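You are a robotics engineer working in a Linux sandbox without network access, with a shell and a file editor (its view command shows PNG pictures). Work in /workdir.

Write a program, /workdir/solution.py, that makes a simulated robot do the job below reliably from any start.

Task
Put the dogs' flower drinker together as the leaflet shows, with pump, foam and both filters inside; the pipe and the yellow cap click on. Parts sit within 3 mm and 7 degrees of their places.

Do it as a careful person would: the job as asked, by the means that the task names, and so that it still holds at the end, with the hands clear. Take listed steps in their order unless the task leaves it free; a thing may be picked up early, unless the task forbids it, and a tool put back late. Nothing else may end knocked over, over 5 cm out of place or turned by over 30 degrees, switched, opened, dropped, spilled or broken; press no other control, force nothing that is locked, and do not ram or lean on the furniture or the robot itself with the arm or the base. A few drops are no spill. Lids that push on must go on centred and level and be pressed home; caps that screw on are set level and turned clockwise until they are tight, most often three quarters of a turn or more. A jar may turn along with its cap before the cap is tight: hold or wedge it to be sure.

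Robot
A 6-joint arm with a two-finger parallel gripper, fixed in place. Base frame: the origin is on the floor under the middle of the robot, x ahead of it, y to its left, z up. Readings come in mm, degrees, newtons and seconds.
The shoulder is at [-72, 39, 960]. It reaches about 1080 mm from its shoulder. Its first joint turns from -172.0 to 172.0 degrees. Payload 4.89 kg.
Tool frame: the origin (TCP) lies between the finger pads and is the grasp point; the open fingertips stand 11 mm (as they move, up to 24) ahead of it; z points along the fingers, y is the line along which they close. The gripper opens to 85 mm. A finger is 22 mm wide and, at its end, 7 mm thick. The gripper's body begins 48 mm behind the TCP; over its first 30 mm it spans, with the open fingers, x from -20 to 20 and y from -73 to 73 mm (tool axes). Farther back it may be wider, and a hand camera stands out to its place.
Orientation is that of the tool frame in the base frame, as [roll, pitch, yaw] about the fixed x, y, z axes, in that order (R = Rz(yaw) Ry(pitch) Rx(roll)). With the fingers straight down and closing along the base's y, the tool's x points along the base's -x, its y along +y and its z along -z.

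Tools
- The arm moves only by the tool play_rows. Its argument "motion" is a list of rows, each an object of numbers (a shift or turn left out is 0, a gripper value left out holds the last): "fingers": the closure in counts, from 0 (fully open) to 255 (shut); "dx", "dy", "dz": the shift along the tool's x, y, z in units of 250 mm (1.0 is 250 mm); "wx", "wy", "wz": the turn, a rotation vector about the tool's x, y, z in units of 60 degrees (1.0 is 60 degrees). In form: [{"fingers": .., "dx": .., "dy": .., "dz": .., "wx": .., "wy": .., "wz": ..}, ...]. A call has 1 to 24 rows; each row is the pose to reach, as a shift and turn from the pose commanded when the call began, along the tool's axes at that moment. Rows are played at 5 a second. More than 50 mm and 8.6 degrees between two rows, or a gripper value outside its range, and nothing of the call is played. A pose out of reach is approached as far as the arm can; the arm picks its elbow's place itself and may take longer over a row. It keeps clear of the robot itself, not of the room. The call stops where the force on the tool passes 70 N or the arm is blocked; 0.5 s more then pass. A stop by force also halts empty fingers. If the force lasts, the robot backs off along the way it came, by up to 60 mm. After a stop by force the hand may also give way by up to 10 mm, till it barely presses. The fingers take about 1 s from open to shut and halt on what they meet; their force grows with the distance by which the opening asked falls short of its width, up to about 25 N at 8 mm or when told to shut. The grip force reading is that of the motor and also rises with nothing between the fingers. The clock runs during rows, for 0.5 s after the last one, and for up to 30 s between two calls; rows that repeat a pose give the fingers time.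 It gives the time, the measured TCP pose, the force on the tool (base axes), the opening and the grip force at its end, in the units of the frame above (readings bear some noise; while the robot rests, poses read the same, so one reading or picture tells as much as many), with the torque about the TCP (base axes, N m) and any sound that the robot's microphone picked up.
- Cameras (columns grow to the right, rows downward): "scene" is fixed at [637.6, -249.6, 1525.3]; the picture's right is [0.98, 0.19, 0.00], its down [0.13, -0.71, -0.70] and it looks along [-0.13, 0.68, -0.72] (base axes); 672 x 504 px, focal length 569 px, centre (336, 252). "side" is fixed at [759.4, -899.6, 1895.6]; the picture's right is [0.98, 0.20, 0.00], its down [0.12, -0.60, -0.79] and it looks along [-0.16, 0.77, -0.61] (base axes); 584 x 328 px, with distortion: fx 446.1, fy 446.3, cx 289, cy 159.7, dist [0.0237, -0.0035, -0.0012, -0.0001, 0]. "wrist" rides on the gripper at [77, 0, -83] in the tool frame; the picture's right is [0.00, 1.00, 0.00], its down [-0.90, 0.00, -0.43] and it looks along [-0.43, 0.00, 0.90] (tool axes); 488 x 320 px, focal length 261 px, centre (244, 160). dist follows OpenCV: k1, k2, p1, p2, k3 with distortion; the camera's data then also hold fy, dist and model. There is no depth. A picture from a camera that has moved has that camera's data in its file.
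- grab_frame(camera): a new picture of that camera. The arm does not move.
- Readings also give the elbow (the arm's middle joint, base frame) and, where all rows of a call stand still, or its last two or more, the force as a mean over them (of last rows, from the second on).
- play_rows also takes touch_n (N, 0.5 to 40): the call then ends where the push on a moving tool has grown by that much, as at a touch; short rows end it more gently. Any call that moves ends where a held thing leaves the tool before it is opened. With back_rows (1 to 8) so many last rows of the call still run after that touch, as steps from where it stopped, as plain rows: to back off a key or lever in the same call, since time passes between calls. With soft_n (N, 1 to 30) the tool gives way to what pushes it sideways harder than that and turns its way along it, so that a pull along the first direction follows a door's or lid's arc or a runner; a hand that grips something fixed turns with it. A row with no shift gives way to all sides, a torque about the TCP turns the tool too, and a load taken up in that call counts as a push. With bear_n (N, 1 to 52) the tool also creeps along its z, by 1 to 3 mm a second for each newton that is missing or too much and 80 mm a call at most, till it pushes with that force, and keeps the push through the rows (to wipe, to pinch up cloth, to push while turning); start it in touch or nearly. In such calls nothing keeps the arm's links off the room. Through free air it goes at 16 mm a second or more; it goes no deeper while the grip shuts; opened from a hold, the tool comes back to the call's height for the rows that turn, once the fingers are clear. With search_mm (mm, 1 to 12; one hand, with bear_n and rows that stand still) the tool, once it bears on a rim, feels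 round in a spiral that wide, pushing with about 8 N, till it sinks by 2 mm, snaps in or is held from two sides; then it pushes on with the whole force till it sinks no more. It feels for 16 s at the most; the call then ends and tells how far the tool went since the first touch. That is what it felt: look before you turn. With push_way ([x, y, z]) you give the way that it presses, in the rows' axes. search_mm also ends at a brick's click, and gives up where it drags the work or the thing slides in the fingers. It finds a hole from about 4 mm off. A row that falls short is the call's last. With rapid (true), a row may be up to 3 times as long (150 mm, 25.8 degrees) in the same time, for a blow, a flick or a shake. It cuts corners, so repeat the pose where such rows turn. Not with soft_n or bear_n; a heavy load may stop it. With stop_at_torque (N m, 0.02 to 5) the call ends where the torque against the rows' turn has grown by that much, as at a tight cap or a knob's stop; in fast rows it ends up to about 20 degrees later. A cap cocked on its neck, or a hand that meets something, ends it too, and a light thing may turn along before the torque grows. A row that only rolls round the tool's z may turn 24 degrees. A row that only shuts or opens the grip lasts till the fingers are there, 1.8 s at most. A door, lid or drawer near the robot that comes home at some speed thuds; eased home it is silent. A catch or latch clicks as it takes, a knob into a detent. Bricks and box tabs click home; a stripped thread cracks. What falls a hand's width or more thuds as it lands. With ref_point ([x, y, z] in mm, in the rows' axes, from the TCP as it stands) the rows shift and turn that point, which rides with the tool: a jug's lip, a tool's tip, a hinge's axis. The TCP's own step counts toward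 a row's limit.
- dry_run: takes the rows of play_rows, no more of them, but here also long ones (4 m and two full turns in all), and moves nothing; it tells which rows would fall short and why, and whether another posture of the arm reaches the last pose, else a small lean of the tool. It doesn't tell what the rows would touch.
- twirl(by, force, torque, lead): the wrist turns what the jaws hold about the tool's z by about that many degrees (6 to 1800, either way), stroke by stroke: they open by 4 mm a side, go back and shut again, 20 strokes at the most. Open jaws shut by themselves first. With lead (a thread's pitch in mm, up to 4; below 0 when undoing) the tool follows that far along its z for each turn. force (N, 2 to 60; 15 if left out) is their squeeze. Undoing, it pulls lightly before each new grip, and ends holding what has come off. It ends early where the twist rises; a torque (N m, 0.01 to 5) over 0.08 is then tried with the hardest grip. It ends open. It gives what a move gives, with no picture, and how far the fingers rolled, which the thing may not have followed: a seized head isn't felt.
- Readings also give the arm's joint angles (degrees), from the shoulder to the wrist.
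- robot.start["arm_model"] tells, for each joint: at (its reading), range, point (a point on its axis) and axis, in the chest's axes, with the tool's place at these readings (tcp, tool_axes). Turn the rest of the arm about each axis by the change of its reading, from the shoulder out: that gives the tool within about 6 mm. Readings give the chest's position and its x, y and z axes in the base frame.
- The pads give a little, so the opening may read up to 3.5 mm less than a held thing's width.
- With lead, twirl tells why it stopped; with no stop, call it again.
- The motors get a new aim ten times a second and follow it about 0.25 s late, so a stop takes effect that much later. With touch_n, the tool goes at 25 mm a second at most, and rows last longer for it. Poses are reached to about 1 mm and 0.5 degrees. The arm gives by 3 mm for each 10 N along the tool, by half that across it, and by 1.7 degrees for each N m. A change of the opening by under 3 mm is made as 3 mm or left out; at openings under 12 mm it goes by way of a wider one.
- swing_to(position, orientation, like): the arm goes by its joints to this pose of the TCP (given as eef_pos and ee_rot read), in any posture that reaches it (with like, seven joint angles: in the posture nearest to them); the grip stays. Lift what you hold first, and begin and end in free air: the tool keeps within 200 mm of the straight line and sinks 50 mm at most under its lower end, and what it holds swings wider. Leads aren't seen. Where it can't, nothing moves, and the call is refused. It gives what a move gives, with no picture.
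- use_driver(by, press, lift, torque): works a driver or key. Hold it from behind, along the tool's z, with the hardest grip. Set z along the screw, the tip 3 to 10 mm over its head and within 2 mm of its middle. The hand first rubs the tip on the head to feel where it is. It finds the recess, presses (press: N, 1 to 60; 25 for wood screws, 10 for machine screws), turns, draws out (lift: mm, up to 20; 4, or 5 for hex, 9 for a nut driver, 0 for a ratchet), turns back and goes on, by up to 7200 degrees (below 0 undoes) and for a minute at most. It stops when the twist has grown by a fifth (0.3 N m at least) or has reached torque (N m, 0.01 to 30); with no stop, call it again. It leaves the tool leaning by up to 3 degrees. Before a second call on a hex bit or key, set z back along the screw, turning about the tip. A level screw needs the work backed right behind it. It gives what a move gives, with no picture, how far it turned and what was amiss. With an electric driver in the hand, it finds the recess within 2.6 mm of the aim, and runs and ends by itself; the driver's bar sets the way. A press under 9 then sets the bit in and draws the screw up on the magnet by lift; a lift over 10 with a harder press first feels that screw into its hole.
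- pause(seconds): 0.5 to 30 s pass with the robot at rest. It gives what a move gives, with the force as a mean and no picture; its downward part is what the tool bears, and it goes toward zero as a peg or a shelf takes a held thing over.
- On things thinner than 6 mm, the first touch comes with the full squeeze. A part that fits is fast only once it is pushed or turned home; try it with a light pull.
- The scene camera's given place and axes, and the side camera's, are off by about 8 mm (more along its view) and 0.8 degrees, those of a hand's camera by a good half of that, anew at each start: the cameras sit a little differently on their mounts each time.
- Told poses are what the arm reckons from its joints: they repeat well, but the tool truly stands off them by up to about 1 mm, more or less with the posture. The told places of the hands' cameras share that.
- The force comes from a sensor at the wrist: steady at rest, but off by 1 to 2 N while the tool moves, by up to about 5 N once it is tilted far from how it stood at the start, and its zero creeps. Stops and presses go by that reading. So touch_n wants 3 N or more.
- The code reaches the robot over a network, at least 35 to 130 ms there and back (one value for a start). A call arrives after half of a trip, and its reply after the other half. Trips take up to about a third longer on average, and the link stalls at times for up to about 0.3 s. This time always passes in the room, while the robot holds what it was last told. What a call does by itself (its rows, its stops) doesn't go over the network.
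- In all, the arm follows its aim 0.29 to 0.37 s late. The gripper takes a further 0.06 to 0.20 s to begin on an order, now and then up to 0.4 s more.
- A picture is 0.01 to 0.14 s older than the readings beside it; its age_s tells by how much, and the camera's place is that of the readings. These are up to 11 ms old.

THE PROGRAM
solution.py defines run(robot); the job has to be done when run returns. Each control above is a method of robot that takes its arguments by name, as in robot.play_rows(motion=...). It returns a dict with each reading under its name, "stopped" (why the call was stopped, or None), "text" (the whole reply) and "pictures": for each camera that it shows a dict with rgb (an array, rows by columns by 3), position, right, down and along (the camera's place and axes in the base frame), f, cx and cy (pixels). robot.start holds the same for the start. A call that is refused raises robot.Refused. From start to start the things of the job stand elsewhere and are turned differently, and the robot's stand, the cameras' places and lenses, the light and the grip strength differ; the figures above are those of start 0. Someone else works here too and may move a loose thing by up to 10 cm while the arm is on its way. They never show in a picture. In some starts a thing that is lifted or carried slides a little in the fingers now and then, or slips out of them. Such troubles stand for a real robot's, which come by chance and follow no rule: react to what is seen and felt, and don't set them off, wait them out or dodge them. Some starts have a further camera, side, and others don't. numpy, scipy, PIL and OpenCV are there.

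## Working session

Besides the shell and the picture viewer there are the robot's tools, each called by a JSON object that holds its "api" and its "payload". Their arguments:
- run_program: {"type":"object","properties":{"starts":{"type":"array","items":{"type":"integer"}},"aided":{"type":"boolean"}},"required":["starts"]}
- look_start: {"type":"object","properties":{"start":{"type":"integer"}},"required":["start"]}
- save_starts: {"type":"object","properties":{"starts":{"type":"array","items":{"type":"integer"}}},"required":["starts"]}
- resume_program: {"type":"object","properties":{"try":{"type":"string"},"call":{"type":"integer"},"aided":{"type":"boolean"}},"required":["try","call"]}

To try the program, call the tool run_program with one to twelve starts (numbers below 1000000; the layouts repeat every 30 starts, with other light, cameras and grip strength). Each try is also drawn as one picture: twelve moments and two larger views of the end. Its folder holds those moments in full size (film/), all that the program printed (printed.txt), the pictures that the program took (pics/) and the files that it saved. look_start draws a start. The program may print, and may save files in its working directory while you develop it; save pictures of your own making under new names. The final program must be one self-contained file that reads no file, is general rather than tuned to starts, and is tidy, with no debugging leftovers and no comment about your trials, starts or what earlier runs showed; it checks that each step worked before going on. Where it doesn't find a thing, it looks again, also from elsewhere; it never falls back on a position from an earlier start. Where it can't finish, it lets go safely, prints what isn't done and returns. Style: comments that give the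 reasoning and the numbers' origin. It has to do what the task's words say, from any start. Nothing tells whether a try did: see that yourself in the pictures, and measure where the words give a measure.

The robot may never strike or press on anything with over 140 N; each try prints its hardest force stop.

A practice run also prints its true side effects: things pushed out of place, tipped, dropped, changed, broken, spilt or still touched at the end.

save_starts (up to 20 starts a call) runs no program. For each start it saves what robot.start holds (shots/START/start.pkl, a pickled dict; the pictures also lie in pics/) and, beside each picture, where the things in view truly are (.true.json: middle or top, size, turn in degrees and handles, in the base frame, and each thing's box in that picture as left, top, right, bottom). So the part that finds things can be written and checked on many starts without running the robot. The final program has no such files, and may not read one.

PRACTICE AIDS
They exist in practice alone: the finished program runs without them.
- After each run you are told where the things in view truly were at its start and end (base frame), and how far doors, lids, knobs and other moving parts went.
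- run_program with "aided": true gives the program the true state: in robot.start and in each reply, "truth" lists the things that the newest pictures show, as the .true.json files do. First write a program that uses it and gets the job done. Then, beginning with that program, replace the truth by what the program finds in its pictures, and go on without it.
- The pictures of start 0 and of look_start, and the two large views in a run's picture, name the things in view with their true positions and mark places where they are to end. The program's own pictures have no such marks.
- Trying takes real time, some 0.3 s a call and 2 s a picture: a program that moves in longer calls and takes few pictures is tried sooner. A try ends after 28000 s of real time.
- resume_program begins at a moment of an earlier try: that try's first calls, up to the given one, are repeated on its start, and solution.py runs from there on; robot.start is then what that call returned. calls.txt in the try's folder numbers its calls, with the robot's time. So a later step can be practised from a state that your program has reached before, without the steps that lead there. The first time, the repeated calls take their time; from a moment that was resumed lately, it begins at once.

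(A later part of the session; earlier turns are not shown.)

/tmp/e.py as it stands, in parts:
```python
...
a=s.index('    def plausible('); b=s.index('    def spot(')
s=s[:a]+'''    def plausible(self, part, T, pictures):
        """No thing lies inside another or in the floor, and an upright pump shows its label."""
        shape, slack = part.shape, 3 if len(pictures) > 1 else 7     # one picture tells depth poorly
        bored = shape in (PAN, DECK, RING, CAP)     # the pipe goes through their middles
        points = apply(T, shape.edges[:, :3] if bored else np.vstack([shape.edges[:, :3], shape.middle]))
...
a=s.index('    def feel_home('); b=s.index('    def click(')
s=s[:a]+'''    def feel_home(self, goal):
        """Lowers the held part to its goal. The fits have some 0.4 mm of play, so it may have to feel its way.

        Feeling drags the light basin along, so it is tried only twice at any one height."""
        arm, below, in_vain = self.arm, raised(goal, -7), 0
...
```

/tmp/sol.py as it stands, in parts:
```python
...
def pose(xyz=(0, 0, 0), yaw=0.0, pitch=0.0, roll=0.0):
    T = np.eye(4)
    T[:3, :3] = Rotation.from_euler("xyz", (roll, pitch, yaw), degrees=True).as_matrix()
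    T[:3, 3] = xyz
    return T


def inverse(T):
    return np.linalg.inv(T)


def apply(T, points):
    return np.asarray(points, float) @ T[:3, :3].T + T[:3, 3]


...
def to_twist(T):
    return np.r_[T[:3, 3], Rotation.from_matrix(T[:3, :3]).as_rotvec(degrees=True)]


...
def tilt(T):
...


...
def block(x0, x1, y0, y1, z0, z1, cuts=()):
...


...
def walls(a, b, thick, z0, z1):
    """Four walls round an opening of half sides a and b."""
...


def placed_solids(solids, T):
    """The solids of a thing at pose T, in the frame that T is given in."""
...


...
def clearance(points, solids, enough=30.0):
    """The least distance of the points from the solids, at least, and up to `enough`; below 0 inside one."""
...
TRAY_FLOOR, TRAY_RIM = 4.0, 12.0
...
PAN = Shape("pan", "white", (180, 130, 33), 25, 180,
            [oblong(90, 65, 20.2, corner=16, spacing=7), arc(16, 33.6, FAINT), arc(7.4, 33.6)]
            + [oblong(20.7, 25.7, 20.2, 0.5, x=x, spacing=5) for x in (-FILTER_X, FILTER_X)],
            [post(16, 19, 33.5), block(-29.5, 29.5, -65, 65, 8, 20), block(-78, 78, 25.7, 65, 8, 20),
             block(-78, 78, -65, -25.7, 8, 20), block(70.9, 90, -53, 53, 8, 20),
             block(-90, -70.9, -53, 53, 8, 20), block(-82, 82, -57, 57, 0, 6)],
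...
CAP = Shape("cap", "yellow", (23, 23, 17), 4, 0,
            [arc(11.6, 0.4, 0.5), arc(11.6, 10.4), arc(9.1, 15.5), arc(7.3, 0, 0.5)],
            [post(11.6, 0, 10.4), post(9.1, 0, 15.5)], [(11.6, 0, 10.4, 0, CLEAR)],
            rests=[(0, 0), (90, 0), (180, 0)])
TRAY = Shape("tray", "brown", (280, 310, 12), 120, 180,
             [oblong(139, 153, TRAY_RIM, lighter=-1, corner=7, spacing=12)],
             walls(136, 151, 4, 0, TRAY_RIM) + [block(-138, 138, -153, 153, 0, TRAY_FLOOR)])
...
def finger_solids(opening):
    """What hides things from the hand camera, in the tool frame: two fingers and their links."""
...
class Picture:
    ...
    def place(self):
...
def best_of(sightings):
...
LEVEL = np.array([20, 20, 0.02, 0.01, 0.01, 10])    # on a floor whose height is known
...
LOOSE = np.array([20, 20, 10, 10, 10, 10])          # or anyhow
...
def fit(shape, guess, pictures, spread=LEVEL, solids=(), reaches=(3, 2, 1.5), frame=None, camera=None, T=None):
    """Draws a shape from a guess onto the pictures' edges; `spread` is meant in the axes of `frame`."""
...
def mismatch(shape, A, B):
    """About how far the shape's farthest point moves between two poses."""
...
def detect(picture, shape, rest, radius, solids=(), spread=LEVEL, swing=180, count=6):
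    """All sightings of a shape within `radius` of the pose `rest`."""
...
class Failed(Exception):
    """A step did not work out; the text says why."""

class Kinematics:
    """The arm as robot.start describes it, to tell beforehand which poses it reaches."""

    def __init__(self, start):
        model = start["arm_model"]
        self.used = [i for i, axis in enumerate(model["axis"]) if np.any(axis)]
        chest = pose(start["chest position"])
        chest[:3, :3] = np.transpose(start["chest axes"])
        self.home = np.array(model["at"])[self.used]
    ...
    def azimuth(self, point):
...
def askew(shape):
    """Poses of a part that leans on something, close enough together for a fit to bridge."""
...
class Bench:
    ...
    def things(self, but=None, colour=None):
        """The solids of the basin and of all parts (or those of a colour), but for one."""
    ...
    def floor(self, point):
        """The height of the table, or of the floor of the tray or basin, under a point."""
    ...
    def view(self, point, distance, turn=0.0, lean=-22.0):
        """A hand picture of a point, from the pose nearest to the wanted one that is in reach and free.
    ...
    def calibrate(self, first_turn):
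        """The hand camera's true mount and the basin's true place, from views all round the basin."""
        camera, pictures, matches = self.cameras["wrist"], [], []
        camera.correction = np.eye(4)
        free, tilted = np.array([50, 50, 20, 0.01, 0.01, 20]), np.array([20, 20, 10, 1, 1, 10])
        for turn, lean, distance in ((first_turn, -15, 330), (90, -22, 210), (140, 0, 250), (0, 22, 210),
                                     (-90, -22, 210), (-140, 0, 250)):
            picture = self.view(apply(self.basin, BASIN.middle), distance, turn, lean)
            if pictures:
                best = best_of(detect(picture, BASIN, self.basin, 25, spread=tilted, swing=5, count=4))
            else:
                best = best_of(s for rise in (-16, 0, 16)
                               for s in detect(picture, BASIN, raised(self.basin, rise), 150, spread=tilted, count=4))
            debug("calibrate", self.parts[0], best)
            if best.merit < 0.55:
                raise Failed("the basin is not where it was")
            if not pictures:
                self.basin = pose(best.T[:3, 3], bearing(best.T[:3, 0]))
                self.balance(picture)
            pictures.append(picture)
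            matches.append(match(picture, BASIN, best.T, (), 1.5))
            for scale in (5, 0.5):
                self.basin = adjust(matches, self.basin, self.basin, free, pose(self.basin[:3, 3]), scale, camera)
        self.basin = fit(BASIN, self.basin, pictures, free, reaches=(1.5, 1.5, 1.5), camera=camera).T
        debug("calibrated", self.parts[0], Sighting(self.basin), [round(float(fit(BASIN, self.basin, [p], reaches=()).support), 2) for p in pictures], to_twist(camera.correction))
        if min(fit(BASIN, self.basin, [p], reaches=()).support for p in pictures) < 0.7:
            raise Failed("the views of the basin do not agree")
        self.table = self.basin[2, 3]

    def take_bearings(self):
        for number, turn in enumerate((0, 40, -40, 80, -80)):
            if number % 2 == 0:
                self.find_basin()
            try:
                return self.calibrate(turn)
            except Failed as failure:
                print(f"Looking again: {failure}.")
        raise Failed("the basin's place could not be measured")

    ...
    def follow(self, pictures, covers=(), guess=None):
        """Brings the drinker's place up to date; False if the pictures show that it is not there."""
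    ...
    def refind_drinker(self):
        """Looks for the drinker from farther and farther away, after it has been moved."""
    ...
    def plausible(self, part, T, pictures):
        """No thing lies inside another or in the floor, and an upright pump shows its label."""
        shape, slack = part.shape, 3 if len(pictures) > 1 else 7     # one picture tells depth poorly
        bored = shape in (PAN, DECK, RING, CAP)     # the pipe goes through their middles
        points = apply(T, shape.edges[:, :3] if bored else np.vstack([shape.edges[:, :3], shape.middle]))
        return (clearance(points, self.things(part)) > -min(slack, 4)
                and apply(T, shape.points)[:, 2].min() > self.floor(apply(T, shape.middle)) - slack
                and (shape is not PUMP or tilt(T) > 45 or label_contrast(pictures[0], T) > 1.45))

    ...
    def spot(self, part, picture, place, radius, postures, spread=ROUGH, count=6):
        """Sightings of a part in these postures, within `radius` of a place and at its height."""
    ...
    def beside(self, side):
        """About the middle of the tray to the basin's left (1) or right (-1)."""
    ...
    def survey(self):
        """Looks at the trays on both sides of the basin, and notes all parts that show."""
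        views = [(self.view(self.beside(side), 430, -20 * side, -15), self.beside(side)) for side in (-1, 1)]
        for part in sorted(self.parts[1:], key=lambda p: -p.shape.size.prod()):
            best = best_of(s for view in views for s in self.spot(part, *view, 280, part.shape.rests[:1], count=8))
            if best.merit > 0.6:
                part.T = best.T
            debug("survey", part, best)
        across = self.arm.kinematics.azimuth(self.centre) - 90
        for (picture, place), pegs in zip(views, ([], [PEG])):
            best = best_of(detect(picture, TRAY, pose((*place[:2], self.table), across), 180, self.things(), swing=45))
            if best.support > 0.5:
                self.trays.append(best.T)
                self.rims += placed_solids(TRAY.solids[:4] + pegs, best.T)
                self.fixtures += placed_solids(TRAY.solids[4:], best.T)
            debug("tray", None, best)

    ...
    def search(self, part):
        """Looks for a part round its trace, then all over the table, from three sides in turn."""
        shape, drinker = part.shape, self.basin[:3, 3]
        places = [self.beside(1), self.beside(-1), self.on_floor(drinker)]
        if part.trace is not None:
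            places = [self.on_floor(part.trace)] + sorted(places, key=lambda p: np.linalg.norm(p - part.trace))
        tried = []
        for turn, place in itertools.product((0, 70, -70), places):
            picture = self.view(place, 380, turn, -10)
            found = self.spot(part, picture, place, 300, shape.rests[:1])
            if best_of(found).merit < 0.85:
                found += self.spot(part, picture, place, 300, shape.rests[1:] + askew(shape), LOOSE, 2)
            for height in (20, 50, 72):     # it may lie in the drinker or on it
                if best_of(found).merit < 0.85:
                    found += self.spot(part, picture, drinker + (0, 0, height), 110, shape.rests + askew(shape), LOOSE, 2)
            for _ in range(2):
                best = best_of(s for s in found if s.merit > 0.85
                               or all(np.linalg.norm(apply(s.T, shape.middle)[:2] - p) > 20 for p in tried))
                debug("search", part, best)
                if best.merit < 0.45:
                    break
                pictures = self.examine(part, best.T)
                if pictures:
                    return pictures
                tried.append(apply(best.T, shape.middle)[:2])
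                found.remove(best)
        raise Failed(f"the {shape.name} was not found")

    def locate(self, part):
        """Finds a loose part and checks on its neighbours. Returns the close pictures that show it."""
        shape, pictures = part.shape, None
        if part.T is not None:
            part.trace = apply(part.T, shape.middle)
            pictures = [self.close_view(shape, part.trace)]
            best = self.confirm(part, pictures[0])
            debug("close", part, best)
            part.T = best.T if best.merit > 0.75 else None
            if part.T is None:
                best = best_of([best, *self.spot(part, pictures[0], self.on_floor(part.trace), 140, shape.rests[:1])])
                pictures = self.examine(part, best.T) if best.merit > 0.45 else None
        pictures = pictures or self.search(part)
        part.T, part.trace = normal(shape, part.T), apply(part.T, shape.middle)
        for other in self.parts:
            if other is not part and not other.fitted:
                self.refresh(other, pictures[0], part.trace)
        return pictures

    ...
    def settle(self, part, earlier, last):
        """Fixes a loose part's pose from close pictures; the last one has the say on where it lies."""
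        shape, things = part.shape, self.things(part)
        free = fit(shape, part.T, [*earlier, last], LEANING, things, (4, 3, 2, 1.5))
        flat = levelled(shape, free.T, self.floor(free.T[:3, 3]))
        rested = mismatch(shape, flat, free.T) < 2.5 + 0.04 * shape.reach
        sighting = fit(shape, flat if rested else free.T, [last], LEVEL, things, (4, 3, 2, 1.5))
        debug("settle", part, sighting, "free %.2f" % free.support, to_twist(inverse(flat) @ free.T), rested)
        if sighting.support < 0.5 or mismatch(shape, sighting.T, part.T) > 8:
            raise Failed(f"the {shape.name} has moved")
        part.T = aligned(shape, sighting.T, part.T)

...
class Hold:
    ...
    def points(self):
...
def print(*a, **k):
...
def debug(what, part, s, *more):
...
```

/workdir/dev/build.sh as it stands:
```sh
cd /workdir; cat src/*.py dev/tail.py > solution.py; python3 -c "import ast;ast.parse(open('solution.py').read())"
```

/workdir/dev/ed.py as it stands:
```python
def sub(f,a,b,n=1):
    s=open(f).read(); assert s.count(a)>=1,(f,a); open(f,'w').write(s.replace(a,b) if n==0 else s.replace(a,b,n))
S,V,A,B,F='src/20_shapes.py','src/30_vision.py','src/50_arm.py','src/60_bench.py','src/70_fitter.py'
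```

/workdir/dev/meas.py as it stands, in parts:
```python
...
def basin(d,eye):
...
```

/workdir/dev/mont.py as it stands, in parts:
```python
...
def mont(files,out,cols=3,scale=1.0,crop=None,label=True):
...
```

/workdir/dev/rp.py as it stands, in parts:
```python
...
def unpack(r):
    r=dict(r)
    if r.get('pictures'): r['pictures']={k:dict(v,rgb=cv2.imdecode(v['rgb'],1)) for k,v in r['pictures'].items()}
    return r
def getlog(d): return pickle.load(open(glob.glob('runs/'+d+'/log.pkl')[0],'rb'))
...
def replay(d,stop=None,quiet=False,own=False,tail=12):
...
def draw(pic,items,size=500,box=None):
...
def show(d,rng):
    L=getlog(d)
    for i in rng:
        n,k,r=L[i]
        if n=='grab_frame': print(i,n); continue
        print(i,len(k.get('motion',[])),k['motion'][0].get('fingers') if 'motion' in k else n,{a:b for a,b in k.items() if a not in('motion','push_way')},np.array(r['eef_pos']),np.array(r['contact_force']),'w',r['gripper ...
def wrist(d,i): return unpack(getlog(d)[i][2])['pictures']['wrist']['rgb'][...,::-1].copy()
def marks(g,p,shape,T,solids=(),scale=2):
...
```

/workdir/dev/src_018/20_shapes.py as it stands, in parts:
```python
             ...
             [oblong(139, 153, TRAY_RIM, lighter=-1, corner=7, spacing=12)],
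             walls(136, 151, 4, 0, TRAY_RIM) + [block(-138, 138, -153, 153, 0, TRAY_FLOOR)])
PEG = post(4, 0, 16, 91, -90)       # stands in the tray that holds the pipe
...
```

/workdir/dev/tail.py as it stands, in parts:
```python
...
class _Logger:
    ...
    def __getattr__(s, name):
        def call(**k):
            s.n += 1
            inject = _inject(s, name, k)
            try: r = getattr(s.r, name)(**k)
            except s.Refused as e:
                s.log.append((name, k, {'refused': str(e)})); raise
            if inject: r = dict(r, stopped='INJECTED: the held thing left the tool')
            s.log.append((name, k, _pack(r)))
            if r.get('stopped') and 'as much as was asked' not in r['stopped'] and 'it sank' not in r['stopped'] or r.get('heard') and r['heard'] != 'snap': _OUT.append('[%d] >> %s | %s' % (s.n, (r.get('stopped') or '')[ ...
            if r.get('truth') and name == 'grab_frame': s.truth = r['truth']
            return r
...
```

```bash
cd /workdir && export OMP_NUM_THREADS=1 && cat > /tmp/t21.py <<'E'
import sys; sys.path[:0]=['dev']
from rp import *
g=replay('018_start21',stop=146,quiet=True)
globals().update({k:v for k,v in g.items() if not k.startswith('__')})
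bench=g['bench']; part=[p for p in bench.parts if p.shape is PAN][0]
L=getlog('018_start21')
def pic(i):
    r=unpack(L[i][2]); T=pose(r['eef_pos'],*r['ee_rot'][::-1])
    return Picture(r['pictures']['wrist'],bench.cameras['wrist'],placed_solids(finger_solids(r['gripper_width']),T))
P=[pic(143),pic(145)]
gs=bench.spot(part,P[0],np.array([577,435,740.]),45,askew(PAN),LOOSE,3)
s=fit(PAN,gs[0].T,P,LOOSE,bench.things(part),(4,2.5,1.5))
print(s.merit, apply(s.T,PAN.points)[:,2].min(), apply(s.T,PAN.edges[:,:3])[:,2].min(), clearance(apply(s.T,PAN.edges[:,:3]),bench.things(part)), bench.floor(apply(s.T,PAN.middle)), bench.trays)
idx=[i for i,l in enumerate(L[:30]) if l[0]=='grab_frame']; print(idx)
cv2.imwrite('v/a.png',mont([draw(p,[(PAN,s.T)],450) for p in P]+[wrist('018_start21',i) for i in idx[7:9]],2))
E
rm -f v/a.png; python3 /tmp/t21.py; cat dev/mont.py
```

```text
[44] Trying again: a move was INJECTED: the held thing left the tool.
[92] Trying again: a move was INJECTED: the held thing left the tool.
[125] Trying again: a move was stopped in row 5: the held thing left the tool; the commanded pose is now the measured one.
[139] Trying again: a move was INJECTED: the held thing left the tool.
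-> End('end')
import sys,cv2,numpy as np
def mont(files,out,cols=3,scale=1.0,crop=None,label=True):
    ims=[]
    for f in files:
        im=cv2.imread(f) if isinstance(f,str) else f
        if crop: im=im[crop[1]:crop[3],crop[0]:crop[2]]
        im=cv2.resize(im,None,fx=scale,fy=scale,interpolation=cv2.INTER_CUBIC)
        if label and isinstance(f,str): cv2.putText(im,f.split('/')[-1][:-4],(4,16),0,.5,(0,255,255),1)
        ims.append(im)
    H=max(i.shape[0] for i in ims); W=max(i.shape[1] for i in ims)
    ims=[cv2.copyMakeBorder(i,0,H-i.shape[0],0,W-i.shape[1],0) for i in ims]
    while len(ims)%cols: ims.append(np.zeros_like(ims[0]))
    cv2.imwrite(out,np.vstack([np.hstack(ims[i:i+cols]) for i in range(0,len(ims),cols)]))Traceback (most recent call last):
  File "/tmp/t21.py", line 10, in <module>
    P=[pic(143),pic(145)]
       ~~~^^^^^
  File "/tmp/t21.py", line 8, in pic
    r=unpack(L[i][2]); T=pose(r['eef_pos'],*r['ee_rot'][::-1])
                              ~^^^^^^^^^^^
KeyError: 'eef_pos'
```

```bash
cd /workdir && export OMP_NUM_THREADS=1 && cat >> dev/rp.py <<'E'
def picture(g,d,i,L=None):
    L=L or getlog(d); j=i
    while 'eef_pos' not in L[j][2]: j-=1
    r=L[j][2]; T=g['pose'](r['eef_pos'],*r['ee_rot'][::-1])
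    return g['Picture'](unpack(L[i][2])['pictures']['wrist'],g['bench'].cameras['wrist'],g['placed_solids'](g['finger_solids'](r['gripper_width']),T))
E
cat > /tmp/t21.py <<'E'
import sys; sys.path[:0]=['dev']
from rp import *
g=replay('018_start21',stop=146,quiet=True)
globals().update({k:v for k,v in g.items() if not k.startswith('__')})
from rp import picture
bench=g['bench']; part=[p for p in bench.parts if p.shape is PAN][0]
L=getlog('018_start21')
P=[picture(g,0,i,L) for i in (143,145)]
gs=bench.spot(part,P[0],np.array([577,435,740.]),45,askew(PAN),LOOSE,3)
s=fit(PAN,gs[0].T,P,LOOSE,bench.things(part),(4,2.5,1.5))
print(s.merit, apply(s.T,PAN.points)[:,2].min(), apply(s.T,PAN.edges[:,:3])[:,2].min(), clearance(apply(s.T,PAN.edges[:,:3]),bench.things(part)), bench.floor(apply(s.T,PAN.middle)))
idx=[i for i,l in enumerate(L[:30]) if l[0]=='grab_frame']; print(idx)
mont([draw(p,[(PAN,s.T)],450) for p in P]+[wrist('018_start21',i) for i in idx[7:9]],'v/a.png',2)
E
rm -f v/a.png; python3 /tmp/t21.py | tail -3
```

```text
-> End('end')
0.9172185430463576 734.4883615640599 752.1981415554567 10.397350711476065 740.0463933547495
[1, 3, 5, 7, 9, 11, 13, 16, 18, 20, 22, 29]
```

View /workdir/v/a.png

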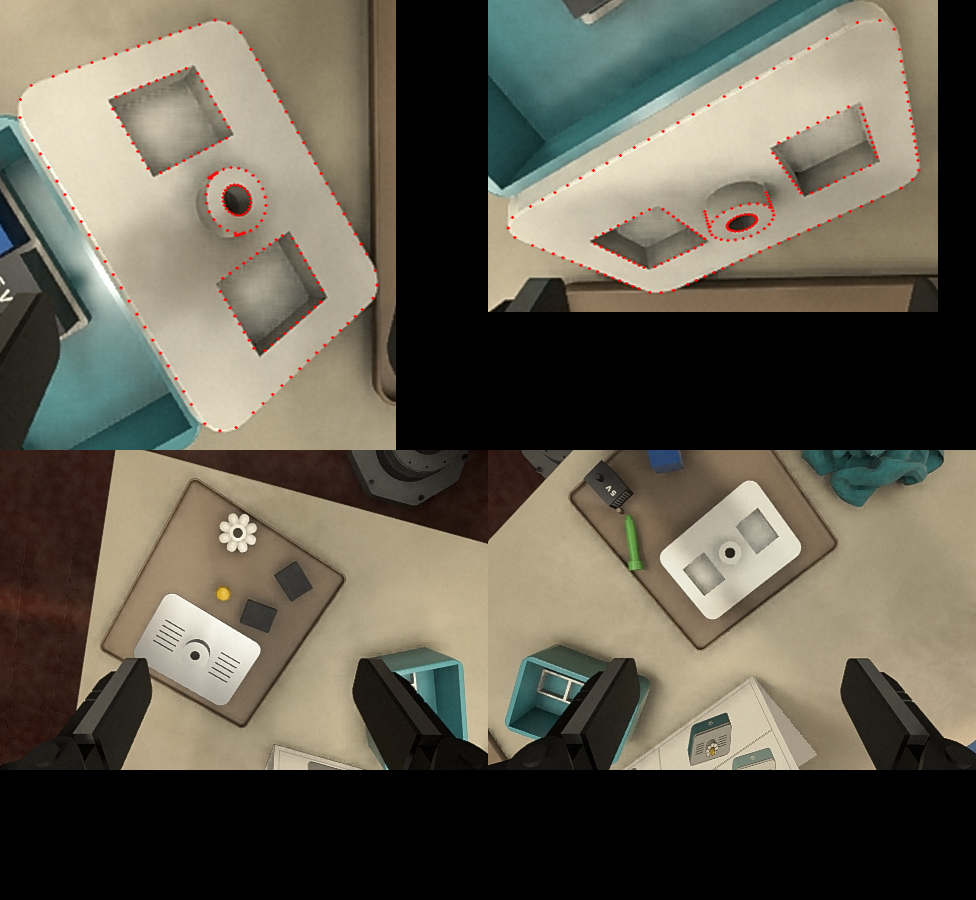

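```bash
cd /workdir && export OMP_NUM_THREADS=1 && cat > /tmp/tr.py <<'E'
import sys; sys.path[:0]=['dev']
from rp import *
import glob,json,os
for f in sorted(glob.glob('shots/*/pics/*scene*.true.json'),key=lambda f:int(f.split('/')[1]))[:30]:
    J=json.load(open(f)); J=J if isinstance(J,list) else J.get('things',J)
    b=[t for t in J if t['name']=='drinker basin']
    if not b: continue
    c=np.array(b[0]['centre'][:2]); az=np.arctan2(*(c-(-72,39))[::-1]); R=np.array([[np.cos(az),np.sin(az)],[-np.sin(az),np.cos(az)]])
    print(f.split('/')[1],[(np.round(R@(np.array(t['centre'][:2])-c)).tolist(),t['size'],round((t.get('turn',t.get('yaw',0))-np.degrees(az)+180)%180-90)) for t in J if 'tray' in t['name']])
E
python3 /tmp/tr.py
```

```text
0 [([-117.0, 303.0], [280.0, 310.0, 16.0], 14)]
1 [([53.0, -277.0], [280.0, 310.0, 12.0], 17)]
2 [([-79.0, 276.0], [280.0, 310.0, 16.0], 20)]
3 [([41.0, -283.0], [280.0, 310.0, 12.0], 6)]
4 []
5 [([-67.0, 289.0], [280.0, 310.0, 16.0], 12)]
6 []
7 [([32.0, -259.0], [280.0, 310.0, 12.0], 15)]
8 []
9 [([-121.0, 258.0], [280.0, 310.0, 16.0], 20)]
10 [([-64.0, 264.0], [280.0, 310.0, 16.0], 22)]
11 [([-124.0, 243.0], [280.0, 310.0, 16.0], 28)]
12 [([-150.0, 248.0], [280.0, 310.0, 16.0], 11)]
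13 [([-110.0, 289.0], [280.0, 310.0, 16.0], 10)]
14 [([-79.0, 325.0], [280.0, 310.0, 16.0], 17)]
15 [([-106.0, 284.0], [280.0, 310.0, 16.0], 10)]
16 []
17 []
18 []
19 [([-131.0, 256.0], [280.0, 310.0, 16.0], 16)]
20 [([76.0, -302.0], [280.0, 310.0, 12.0], 13)]
21 []
22 [([-116.0, 247.0], [280.0, 310.0, 16.0], 14)]
23 []
24 []
25 []
26 []
27 [([152.0, -229.0], [280.0, 310.0, 12.0], 22)]
28 []
29 [([-85.0, 259.0], [280.0, 310.0, 16.0], 29)]
```

```bash
cd /workdir && export OMP_NUM_THREADS=1 && grep "\] tray" runs/01[4-8]*/debug.txt | awk '{s=substr($4,2)+0; if (s<0.7) print}'; cat > /tmp/tr2.py <<'E'
import sys; sys.path[:0]=['dev']
from rp import *
import re,subprocess
ims=[]
for d in sys.argv[1:]:
    n=int(re.search(r'\[(\d+)\] tray',open(glob.glob('runs/'+d+'/debug.txt')[0]).read()).group(1))
    g=replay(d,stop=n+1,quiet=True); b=g['bench']; L=getlog(d)
    idx=[i for i in range(n+1) if L[i][0]=='grab_frame'][-2:]
    for i,side in zip(idx,(-1,1)):
        p=picture(g,d,i,L); place=b.beside(side); across=b.arm.kinematics.azimuth(b.centre)-90
        best=g['best_of'](g['detect'](p,g['TRAY'],g['pose']((*place[:2],b.table),across),180,b.things(),swing=45))
        tr=[t for t in L[i][2].get('truth',[]) if 'tray' in t['name']]
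        print(d,side,'%.2f %.2f %.2f'%(best.support,best.colour,best.share),[best.T[:2,3]-t['centre'][:2] for t in tr] if best.T is not None else None)
        if best.support<0.7: ims.append(marks(g,p,g['TRAY'],best.T,b.things(),1))
mont(ims,'v/a.png',3)
E
```

```text
runs/014_start14/debug.txt:[11] tray  m0.65 s0.65 c1.00 v0.85
runs/014_start14/debug.txt:[11] tray  m0.55 s0.55 c1.00 v0.91
runs/014_start15/debug.txt:[11] tray  m0.56 s0.56 c1.00 v0.77
runs/014_start15/debug.txt:[11] tray  m0.47 s0.47 c0.99 v0.89
runs/014_start6/debug.txt:[11] tray  m0.41 s0.41 c1.00 v0.92
runs/014_start6/debug.txt:[11] tray  m0.48 s0.48 c1.00 v0.90
runs/016_start14/debug.txt:[17] tray  m0.54 s0.54 c0.99 v0.82
runs/018_start19/debug.txt:[17] tray  m0.64 s0.64 c0.99 v1.00
runs/018_start21/debug.txt:[18] tray  m0.39 s0.49 c0.83 v0.73
```

```bash
cd /workdir && export OMP_NUM_THREADS=1 && rm -f v/a.png && python3 /tmp/tr2.py 016_start14 018_start19 018_start21 2>&1 | grep -v "^->"
```

```text
016_start14 -1 0.81 1.37 0.76 [array([ 0.1, -2.2])]
016_start14 1 0.54 0.99 0.82 [array([12., 11.])]
018_start19 -1 0.94 1.43 0.90 [array([ 1.7, -1.5])]
018_start19 1 0.64 0.99 1.00 [array([9.5, 5.2])]
018_start21 -1 0.77 1.43 0.94 [array([ 0.1, -4.7])]
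018_start21 1 0.49 0.83 0.73 [array([21.3, 19.4])]
```

View /workdir/v/a.png

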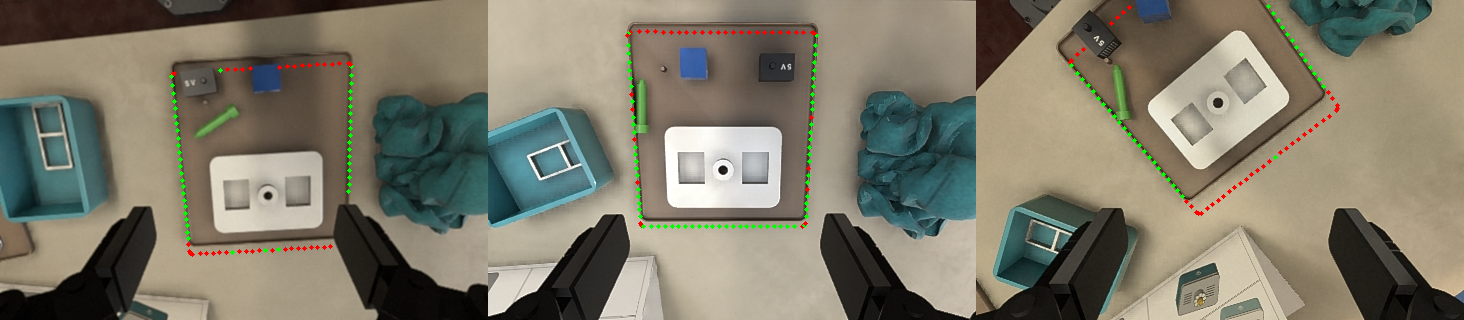

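```bash
cd /workdir && export OMP_NUM_THREADS=1 && python3 - <<'E'
import sys; sys.path[:0]=['dev']
from ed import *
sub(S,'''walls(136, 151, 4, 0, TRAY_RIM) + [block(-138, 138, -153, 153, 0, TRAY_FLOOR)])''','''walls(136, 151, 4, 0, TRAY_RIM) + [block(-138, 138, -153, 153, 0, TRAY_FLOOR)],
             tint=0.4)      # the parts cover much of it''')
E
sed -i 's/if best.support<0.7: /if best.support<1.7: /' /tmp/tr2.py; python3 /tmp/tr2.py 016_start14 018_start19 018_start21 016_start6 017_start15 017_start7 2>&1 | grep -v "^->"
```

```text
016_start14 -1 0.81 2.41 0.76 [array([ 0.1, -2.1])]
016_start14 1 0.89 2.50 0.89 [array([0.5, 0.5])]
018_start19 -1 0.94 2.50 0.90 [array([ 1.7, -1.5])]
018_start19 1 0.88 2.40 1.00 [array([ 2.1, -2.3])]
018_start21 -1 0.94 2.47 0.94 [array([ 2.5, -3.4])]
018_start21 1 0.93 2.47 0.69 [array([0.3, 0.4])]
016_start6 -1 0.86 2.50 1.00 [array([-0.7,  0.4])]
016_start6 1 0.88 2.50 0.90 [array([-0.6,  0.6])]
017_start15 -1 0.96 2.50 0.93 [array([ 1.2, -1.8])]
017_start15 1 0.82 2.35 0.95 [array([ 2. , -0.5])]
017_start7 -1 0.95 2.50 0.89 [array([0.2, 0.9])]
017_start7 1 0.86 2.45 0.96 [array([-0.4,  1.1])]
```

```bash
cd /workdir && export OMP_NUM_THREADS=1 && python3 - <<'E'
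import sys; sys.path[:0]=['dev']
from ed import *
sub(A,'''class Kinematics:''','''class Missing(Failed):
    """A thing was not found, however it was looked for."""


class Kinematics:''')
sub(B,'''        return (clearance(points, self.things(part)) > -min(slack, 4)
                and apply(T, shape.points)[:, 2].min() > self.floor(apply(T, shape.middle)) - slack
''','''        lowest = points[points[:, 2].argmin()]
        return (clearance(points, self.things(part) + self.fixtures) > -4.5 and lowest[2] > self.floor(lowest) - slack
''')
sub(B,'''            best = best_of(detect(picture, TRAY, pose((*place[:2], self.table), across), 180, self.things(), swing=45))
            if best.support > 0.5:
''','''            guess = pose((*place[:2], self.table), across)
            best = best_of(detect(picture, TRAY, guess, 180, self.things(), swing=45))
            if best.support < 0.7:
                best = best_of([best, *detect(self.view(place, 540, 0, -10), TRAY, guess, 220, self.things())])
            if best.support > 0.5:
''')
sub(B,'''        for turn, place in itertools.product((0, 70, -70), places):
            picture = self.view(place, 380, turn, -10)
''','''        for (turn, distance), place in itertools.product(((0, 380), (70, 300), (-70, 450), (140, 380)), places):
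            picture = self.view(place, distance, turn, -10)
''')
sub(B,'''            for height in (20, 50, 72):     # it may lie in the drinker or on it
''','''            for height in (20, 50, 74, 102):    # it may lie in the drinker or on it
''')
sub(B,'''from three sides in turn''','''from four sides in turn''')
sub(B,'''        raise Failed(f"the {shape.name} was not found")''','''        raise Missing(f"the {shape.name} was not found")''')
sub(B,'''        pictures = pictures or self.search(part)
''','''        if not pictures:
            pictures = self.search(part)
            if not self.follow(pictures, placed_solids(shape.solids, part.T)):      # its fall may have moved the drinker
                self.refind_drinker()
''')
sub(B,'''        rested = mismatch(shape, flat, free.T) < 2.5 + 0.04 * shape.reach
        sighting = fit(shape, flat if rested else free.T, [last], LEVEL, things, (4, 3, 2, 1.5))
''','''        sighting, rested = (fit(shape, T, [last], LEVEL, things, (4, 3, 2, 1.5)) for T in (free.T, flat))
        if mismatch(shape, flat, free.T) < 2.5 + 0.04 * shape.reach and rested.support > sighting.support - 0.15:
            sighting = rested
''')
sub(B,'''to_twist(inverse(flat) @ free.T), rested)''','''to_twist(inverse(flat) @ free.T), sighting is rested)''')
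sub(F,'''            except Failed as failure:
                print(f"Trying again: {failure}.")
''','''            except Missing:
                raise
            except Failed as failure:
                print(f"Trying again: {failure}.")
''')
E
cat > /tmp/t19.py <<'E'
import sys,time; sys.path[:0]=['dev']
from rp import *
g=replay('018_start19',stop=283,quiet=True)
globals().update({k:v for k,v in g.items() if not k.startswith('__')})
from rp import picture
bench=g['bench']; part=[p for p in bench.parts if p.shape is CAP][0]
L=getlog('018_start19'); ims=[]
for i in (284,291,293,300,302,304):
    p=picture(g,0,i,L); out=[]
    for h in (74,102):
        t=time.time(); s=best_of(bench.spot(part,p,bench.basin[:3,3]+(0,0,h),110,CAP.rests+askew(CAP),LOOSE,2))
        out.append('%.2f %s %s %.0fs'%(s.merit,None if s.T is None else apply(s.T,CAP.middle),None if s.T is None else round(tilt(s.T)),time.time()-t))
    print(i,out); ims.append(marks(g,p,CAP,s.T,bench.things(part),1) if s.T is not None else wrist('018_start19',i))
mont(ims,'v/a.png',3)
E
rm -f v/a.png; python3 /tmp/t19.py | tail -7
```

```text
-> End('diverged at 69: play_rows vs grab_frame')
284 ['0.80 [543.3 366.5 838.6] 23 1s', '0.91 [538.  364.2 851.1] 3 1s']
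291 ['0.00 None None 0s', '0.00 None None 0s']
293 ['0.84 [533.  372.2 833.4] 19 1s', '0.87 [536.2 363.5 857.1] 4 1s']
300 ['0.00 None None 0s', '0.00 None None 0s']
302 ['0.83 [542.6 358.2 840.6] 10 1s', '0.95 [537.2 362.2 853.3] 3 1s']
304 ['0.56 [533.2 368.4 831. ] 19 2s', '1.00 [535.6 363.8 855.9] 6 3s']
```

View /workdir/v/a.png

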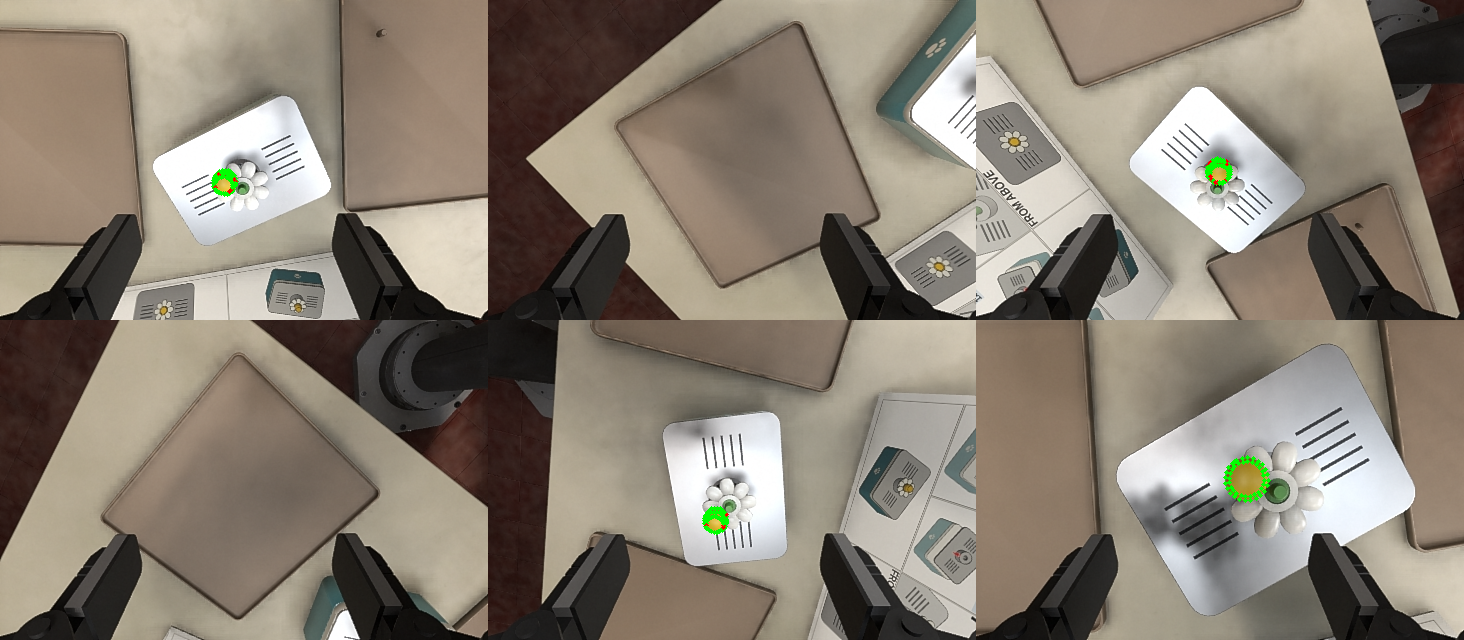

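```bash
cd /workdir && export OMP_NUM_THREADS=1 && python3 - <<'E' 2>&1 | cut -c1-190
import sys; sys.path[:0]=['dev']
from rp import *
g=replay('018_start19',stop=283,tail=5)
show('018_start19',range(62,74))
E
sed -n '/\[6[0-9]\]/,/\[11[0-9]\]/p' runs/018_start19/debug.txt | cut -c1-170
```

```text
-> End('diverged at 69: play_rows vs grab_frame')
[52] seated pump m0.89 s0.89 c1.37 v1.00 at [523.6 385.  762.8] err [ 0.6 -1.  -5.2] tilt 0/0 [ 0.5 -0.5  1.  -0.1  0.3 -0.1]
[54] close pipe m0.97 s0.97 c1.32 v1.00 at [353.6 429.9 753.9] err [ 0.6 -1.1  1.9] tilt 93/92
[56] settle pipe m0.96 s0.96 c1.33 v1.00 at [353.  429.7 751.6] err [ 0.  -1.3 -0.4] tilt 93/93 free 0.92 [-1.   0.  -0.   0.   0.1 -0. ] True
[59] grip pipe 19.1 [44.6  6.2  0. ] [-0.1 -0.5  0.3] 30.0
[67] close pipe
62 8 None {} [299.  469.2 801.5] [ 0.2 -0.4  0. ] w 19.1 g 27.1 t 141.2  
63 6 None {'touch_n': 3} [299.3 469.4 776.4] [0.2 0.5 0.5] w 19.1 g 26.6 t 143.3 stopped in row 6: the force on the tool changed by as much a 
64 2 171.67630057803467 {} [299.3 469.4 776.4] [-0.3  0.2 -0.3] w 28.4 g 0.0 t 144.7  
65 4 None {} [298.1 469.2 821.4] [-0.2  0.2 -0.6] w 28.4 g 0.0 t 146.2  
66 15 0.5988023952095887 {} [279.7 498.  836.8] [-2.   1.1 -0.2] w 85.3 g 0.0 t 150.0  
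67 grab_frame
68 19 0.5988023952095887 {} [244.5 473.2 817.5] [ 0.5 -0.7 -1. ] w 85.3 g 0.0 t 154.7  
69 grab_frame
70 4 182.65895953757226 {} [242.9 473.1 806.6] [ 0.8 -0.4 -0.7] w 24.5 g 0.1 t 156.3  
71 8 None {'touch_n': 5} [243.9 473.6 769.9] [ 0.7 -0.9 -0.2] w 24.5 g 0.1 t 158.7  
72 2 239.87878787878788 {} [243.9 473.6 769.9] [ 0.7 -1.  -0.6] w 14.0 g 21.0 t 160.2  
73 5 None {} [243.8 473.5 794.9] [ 0.4 -0.6 -1.7] w 28.8 g 0.1 t 162.0 INJECTED: the held thing left the tool 
[67] close pipe m0.95 s0.95 c1.29 v1.00 at [269.9 471.3 753.6] err [ 0.9 -1.7  1.6] tilt 93/92
[69] settle pipe m0.93 s0.93 c1.30 v1.00 at [269.9 471.5 751.6] err [ 0.9 -1.5 -0.4] tilt 93/93 free 0.98 [-0.8  0.  -0.1  0.  -1.9 -0. ] True
[72] grip pipe 14.0 [175.8 -48.2  -0. ] [0.4 0.2 0.1] 0.0
[73] ======== INJECT pipe row 2 of other
[73] >> INJECTED: the held thing left the tool | None
[73] !! Trying again: a move was INJECTED: the held thing left the tool.
[75] search pipe m0.96 s0.98 c1.28 v1.00 at [268.3 471.2 751.9] err [ 1.3 -1.8 -0.1] tilt 93/93
[77] examine above pipe m0.95 s0.95 c1.31 v1.00 at [267.6 471.6 753.4] err [ 0.6 -1.4  1.4] tilt 93/91
[79] examine pipe m0.94 s0.95 c1.32 v1.00 at [268.  471.7 751.8] err [ 1.  -1.3 -0.2] tilt 93/92
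[81] settle pipe m0.91 s0.91 c1.34 v1.00 at [267.8 472.  751.6] err [ 0.8 -1.  -0.4] tilt 93/93 free 0.92 [ 0.9 -0.   0.  -0.  -1.1  0. ] True
[84] grip pipe 14.0 [176.4 -48.2   0. ] [ 0.4 -0.  -0.1] 0.0
[88] held slid pipe m0.89 s0.89 c1.29 v0.82 at [531.5 381.7 860.9] err [ 0.5 -0.3 -1.1] tilt 1/0 [-0.5 -1.3 -0.1 -0.  -0.   0.1] firm 0.89
[88] follow basin m0.58 s0.93 c2.20 v0.47 at [530.  382.6 769.8] err [-0.  -1.4 -1.2] tilt 0/0 [-0.6 -0.1  0.   0.   0.   0.1]
[90] down pipe [-1.1  0.   0.   0.1 -0.1  0.3] -1.3  True
[91] push pipe [ 0.9 -0.1  2.3  0.2 -1.   0.2] 11.2 
[97] follow basin m0.90 s0.90 c1.98 v0.84 at [530.3 382.5 769.8] err [ 0.3 -1.5 -1.2] tilt 0/0 [ 0.3  0.  -0.  -0.  -0.  -0. ]
[97] seated pipe m0.82 s0.82 c1.33 v1.00 at [529.  382.5 818.3] err [-0.  -1.5 -0.7] tilt 0/1 [-1.1  0.1  1.5  0.8 -0.2  0. ]
[102] click pipe [ 0.3 -0.5  1.4  0.2  0.2  0. ] 2.3 snap
[106] follow basin m0.88 s0.88 c1.87 v0.84 at [530.5 382.5 769.8] err [ 0.5 -1.5 -1.2] tilt 0/0 [ 0.2  0.1 -0.  -0.  -0.  -0.1]
[106] seated pipe m0.88 s0.88 c1.33 v1.00 at [529.7 382.3 818.3] err [-0.3 -1.7  0.3] tilt 0/0 [-0.6 -0.4  1.4  0.2 -0.1  0. ]
[108] close pan m0.40 s0.40 c1.21 v0.98 at [343.5 577.2 759.5] err [-15.5 -17.8  -0.5] tilt 0/1
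[111] examine above pan m0.98 s0.98 c1.26 v1.00 at [359.6 593.2 759.3] err [ 0.6 -1.8 -0.7] tilt 0/0
```

```bash
cd /workdir && python3 - <<'E'
import sys; sys.path[:0]=['dev']
from ed import *
sub('dev/tail.py','''            s.n += 1
''','''            s.n += 1
            if type(s.r).__name__ != 'Fake' and (s.n > 520 or time.process_time() > 750): raise RuntimeError('dev budget used up')
''')
E
sh dev/build.sh && rm -rf dev/src_019 && cp -r src dev/src_019
```

```text
(no output)
```

{"api": "run_program", "payload": {"starts": [25,26,27], "aided": true}}

```text
start 25: the program ran to its end; ended at 748 s after 352 calls; force stops 0; side effects: none; picture: runs/019_start25/film.png
truly, at the start (base frame, mm): drinker basin middle [649.0, 509.0, 771.0], turned -41.0 degrees; drinker pump middle [404.0, 549.0, 764.0], turned -75.0 degrees; filter foam middle [334.0, 628.0, 759.0], turned 77.0 degrees; filter pan middle [421.0, 780.0, 760.0], turned 41.0 degrees; charcoal filter middle [847.0, 202.0, 751.0], turned -23.0 degrees; charcoal filter middle [740.0, 210.0, 751.0], turned -122.0 degrees; drinking deck middle [897.0, 330.0, 755.0], turned -50.0 degrees; daisy ring middle [794.0, 266.0, 751.0], turned 33.0 degrees; riser pipe middle [450.0, 583.0, 756.0], turned 132.0 degrees; spout cap middle [784.0, 396.0, 752.0], turned -21.0 degrees
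truly, at the end (base frame, mm): drinker basin middle [649.0, 509.0, 771.0], turned -41.0 degrees; drinker pump middle [643.0, 513.0, 768.0], turned -41.0 degrees; filter foam middle [605.0, 546.0, 763.0], turned 139.0 degrees; filter pan middle [649.0, 509.0, 810.0], turned -41.0 degrees; charcoal filter middle [612.0, 541.0, 806.0], turned -41.0 degrees; charcoal filter middle [687.0, 477.0, 806.0], turned 139.0 degrees; drinking deck middle [649.0, 509.0, 825.0], turned -41.0 degrees; daisy ring middle [649.0, 509.0, 843.0], turned 49.0 degrees; riser pipe middle [649.0, 508.0, 818.0], turned -124.0 degrees; spout cap middle [649.0, 508.0, 859.0], turned 9.0 degrees; drinker leaflet middle [834.0, 753.0, 873.0], turned -50.0 degrees; drinker parts tray middle [430.0, 703.0, 748.0], turned -47.0 degrees; drinker parts tray middle [840.0, 281.0, 746.0], turned -50.0 degrees
[28] Trying again: a move was INJECTED: the held thing left the tool.
[54] Trying again: the foam has moved.
[121] Trying again: a move was INJECTED: the held thing left the tool.
[156] Trying again: a move was INJECTED: the held thing left the tool.
[208] Trying again: a move was INJECTED: the held thing left the tool.
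[241] Trying again: a move was INJECTED: the held thing left the tool.
[252] Trying again: the fingers met something at the deck.
[260] Trying again: the fingers met something at the deck.
[288] Trying again: a move was INJECTED: the held thing left the tool.
[322] Trying again: a move was INJECTED: the held thing left the tool.
[352] The drinker is put together.
[352] cpu 191 calls 352

start 26: the program ran to its end; ended at 474 s after 91 calls; force stops 0; side effects: none; picture: runs/019_start26/film.png
truly, at the start (base frame, mm): drinker basin middle [729.0, 443.0, 771.0], turned 2.0 degrees; drinker pump middle [384.0, 586.0, 764.0], turned 33.0 degrees; filter foam middle [476.0, 509.0, 759.0], turned -119.0 degrees; filter pan middle [525.0, 673.0, 760.0], turned 145.0 degrees; charcoal filter middle [779.0, 221.0, 751.0], turned 12.0 degrees; charcoal filter middle [716.0, 169.0, 751.0], turned 69.0 degrees; drinking deck middle [927.0, 237.0, 755.0], turned -46.0 degrees; daisy ring middle [894.0, 99.0, 751.0], turned -46.0 degrees; riser pipe middle [510.0, 475.0, 753.0], turned -144.0 degrees; spout cap middle [837.0, 181.0, 752.0], turned 172.0 degrees; teal t-shirt middle [274.0, 835.0, 786.0], its own corners (two of the hem, then the upper outer ends) [[313.0, 734.0, 742.0], [304.0, 770.0, 741.0], [371.0, 794.0, 770.0], [360.0, 784.0, 744.0]], the middle of its top edge [248.0, 891.0, 819.0], 13% lying open
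truly, at the end (base frame, mm): drinker basin middle [729.0, 443.0, 771.0], turned 2.0 degrees; drinker pump middle [764.0, 477.0, 771.0], turned -156.0 degrees; filter foam middle [671.0, 440.0, 763.0], turned -178.0 degrees; filter pan middle [525.0, 673.0, 760.0], turned 145.0 degrees; charcoal filter middle [779.0, 221.0, 751.0], turned 12.0 degrees; charcoal filter middle [716.0, 169.0, 751.0], turned 69.0 degrees; drinking deck middle [927.0, 237.0, 755.0], turned -46.0 degrees; daisy ring middle [894.0, 99.0, 751.0], turned -46.0 degrees; riser pipe middle [508.0, 478.0, 752.0], turned 133.0 degrees; spout cap middle [837.0, 181.0, 752.0], turned 172.0 degrees; drinker parts tray middle [873.0, 184.0, 746.0], turned -46.0 degrees
[45] Trying again: a move was INJECTED: the held thing left the tool.
[92] way[-1], goal, 22), opening)
           ~~~~~~~~~^^^^^^^^^^^^^^^^^^^^^^^^^^^^^^^^^^^^^^^^^^^^^^^^^
  File "solution.py", line 763, in move
    stopped = self.play(poses, opening, **options)
  File "solution.py", line 742, in play
    stopped = self.note(self.robot.play_rows(motion=rows, **options), batch[-1])
                        ~~~~~~~~~~~~~~~~~~~~^^^^^^^^^^^^^^^^^^^^^^^^
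  File "solution.py", line 1693, in call
    if type(s.r).__name__ != 'Fake' and (s.n > 520 or time.process_time() > 750): raise RuntimeError('dev budget used up')
                                                                                  ^^^^^^^^^^^^^^^^^^^^^^^^^^^^^^^^^^^^^^^^
RuntimeError: dev budget used up

[92] cpu 785 calls 92

start 27: the program ran to its end; ended at 519 s after 86 calls; force stops 0; side effects: none; picture: runs/019_start27/film.png
truly, at the start (base frame, mm): drinker basin middle [559.0, 257.0, 771.0], turned -115.0 degrees; drinker pump middle [265.0, 470.0, 764.0], turned 54.0 degrees; filter foam middle [338.0, 429.0, 759.0], turned -129.0 degrees; filter pan middle [387.0, 539.0, 760.0], turned -40.0 degrees; charcoal filter middle [683.0, 129.0, 751.0], turned 19.0 degrees; charcoal filter middle [687.0, 41.0, 751.0], turned -49.0 degrees; drinking deck middle [833.0, 140.0, 755.0], turned -49.0 degrees; daisy ring middle [793.0, 4.0, 751.0], turned -49.0 degrees; riser pipe middle [388.0, 374.0, 753.0], turned 51.0 degrees; spout cap middle [748.0, 73.0, 752.0], turned 126.0 degrees; drinker parts tray middle [777.0, 90.0, 746.0], turned -49.0 degrees
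truly, at the end (base frame, mm): drinker basin middle [559.0, 257.0, 771.0], turned -115.0 degrees; drinker pump middle [383.0, 390.0, 771.0], turned -5.0 degrees; filter foam middle [583.0, 310.0, 763.0], turned -114.0 degrees; filter pan middle [387.0, 539.0, 760.0], turned -40.0 degrees; charcoal filter middle [683.0, 129.0, 751.0], turned 19.0 degrees; charcoal filter middle [687.0, 41.0, 751.0], turned -49.0 degrees; drinking deck middle [833.0, 140.0, 755.0], turned -49.0 degrees; daisy ring middle [793.0, 4.0, 751.0], turned -49.0 degrees; riser pipe middle [401.0, 364.0, 753.0], turned -36.0 degrees; spout cap middle [748.0, 73.0, 752.0], turned 126.0 degrees; drinker parts tray middle [349.0, 493.0, 748.0], turned -40.0 degrees; teal t-shirt middle [168.0, 729.0, 786.0], its own corners (two of the hem, then the upper outer ends) [[207.0, 628.0, 742.0], [198.0, 664.0, 741.0], [264.0, 688.0, 770.0], [254.0, 678.0, 744.0]], the middle of its top edge [142.0, 785.0, 819.0], 13% lying open
[43] Trying again: a move was INJECTED: the held thing left the tool.
[87] way[-1], goal, 22), opening)
           ~~~~~~~~~^^^^^^^^^^^^^^^^^^^^^^^^^^^^^^^^^^^^^^^^^^^^^^^^^
  File "solution.py", line 763, in move
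    stopped = self.play(poses, opening, **options)
  File "solution.py", line 742, in play
    stopped = self.note(self.robot.play_rows(motion=rows, **options), batch[-1])
                        ~~~~~~~~~~~~~~~~~~~~^^^^^^^^^^^^^^^^^^^^^^^^
  File "solution.py", line 1693, in call
    if type(s.r).__name__ != 'Fake' and (s.n > 520 or time.process_time() > 750): raise RuntimeError('dev budget used up')
                                                                                  ^^^^^^^^^^^^^^^^^^^^^^^^^^^^^^^^^^^^^^^^
RuntimeError: dev budget used up

[87] cpu 762 calls 87
```

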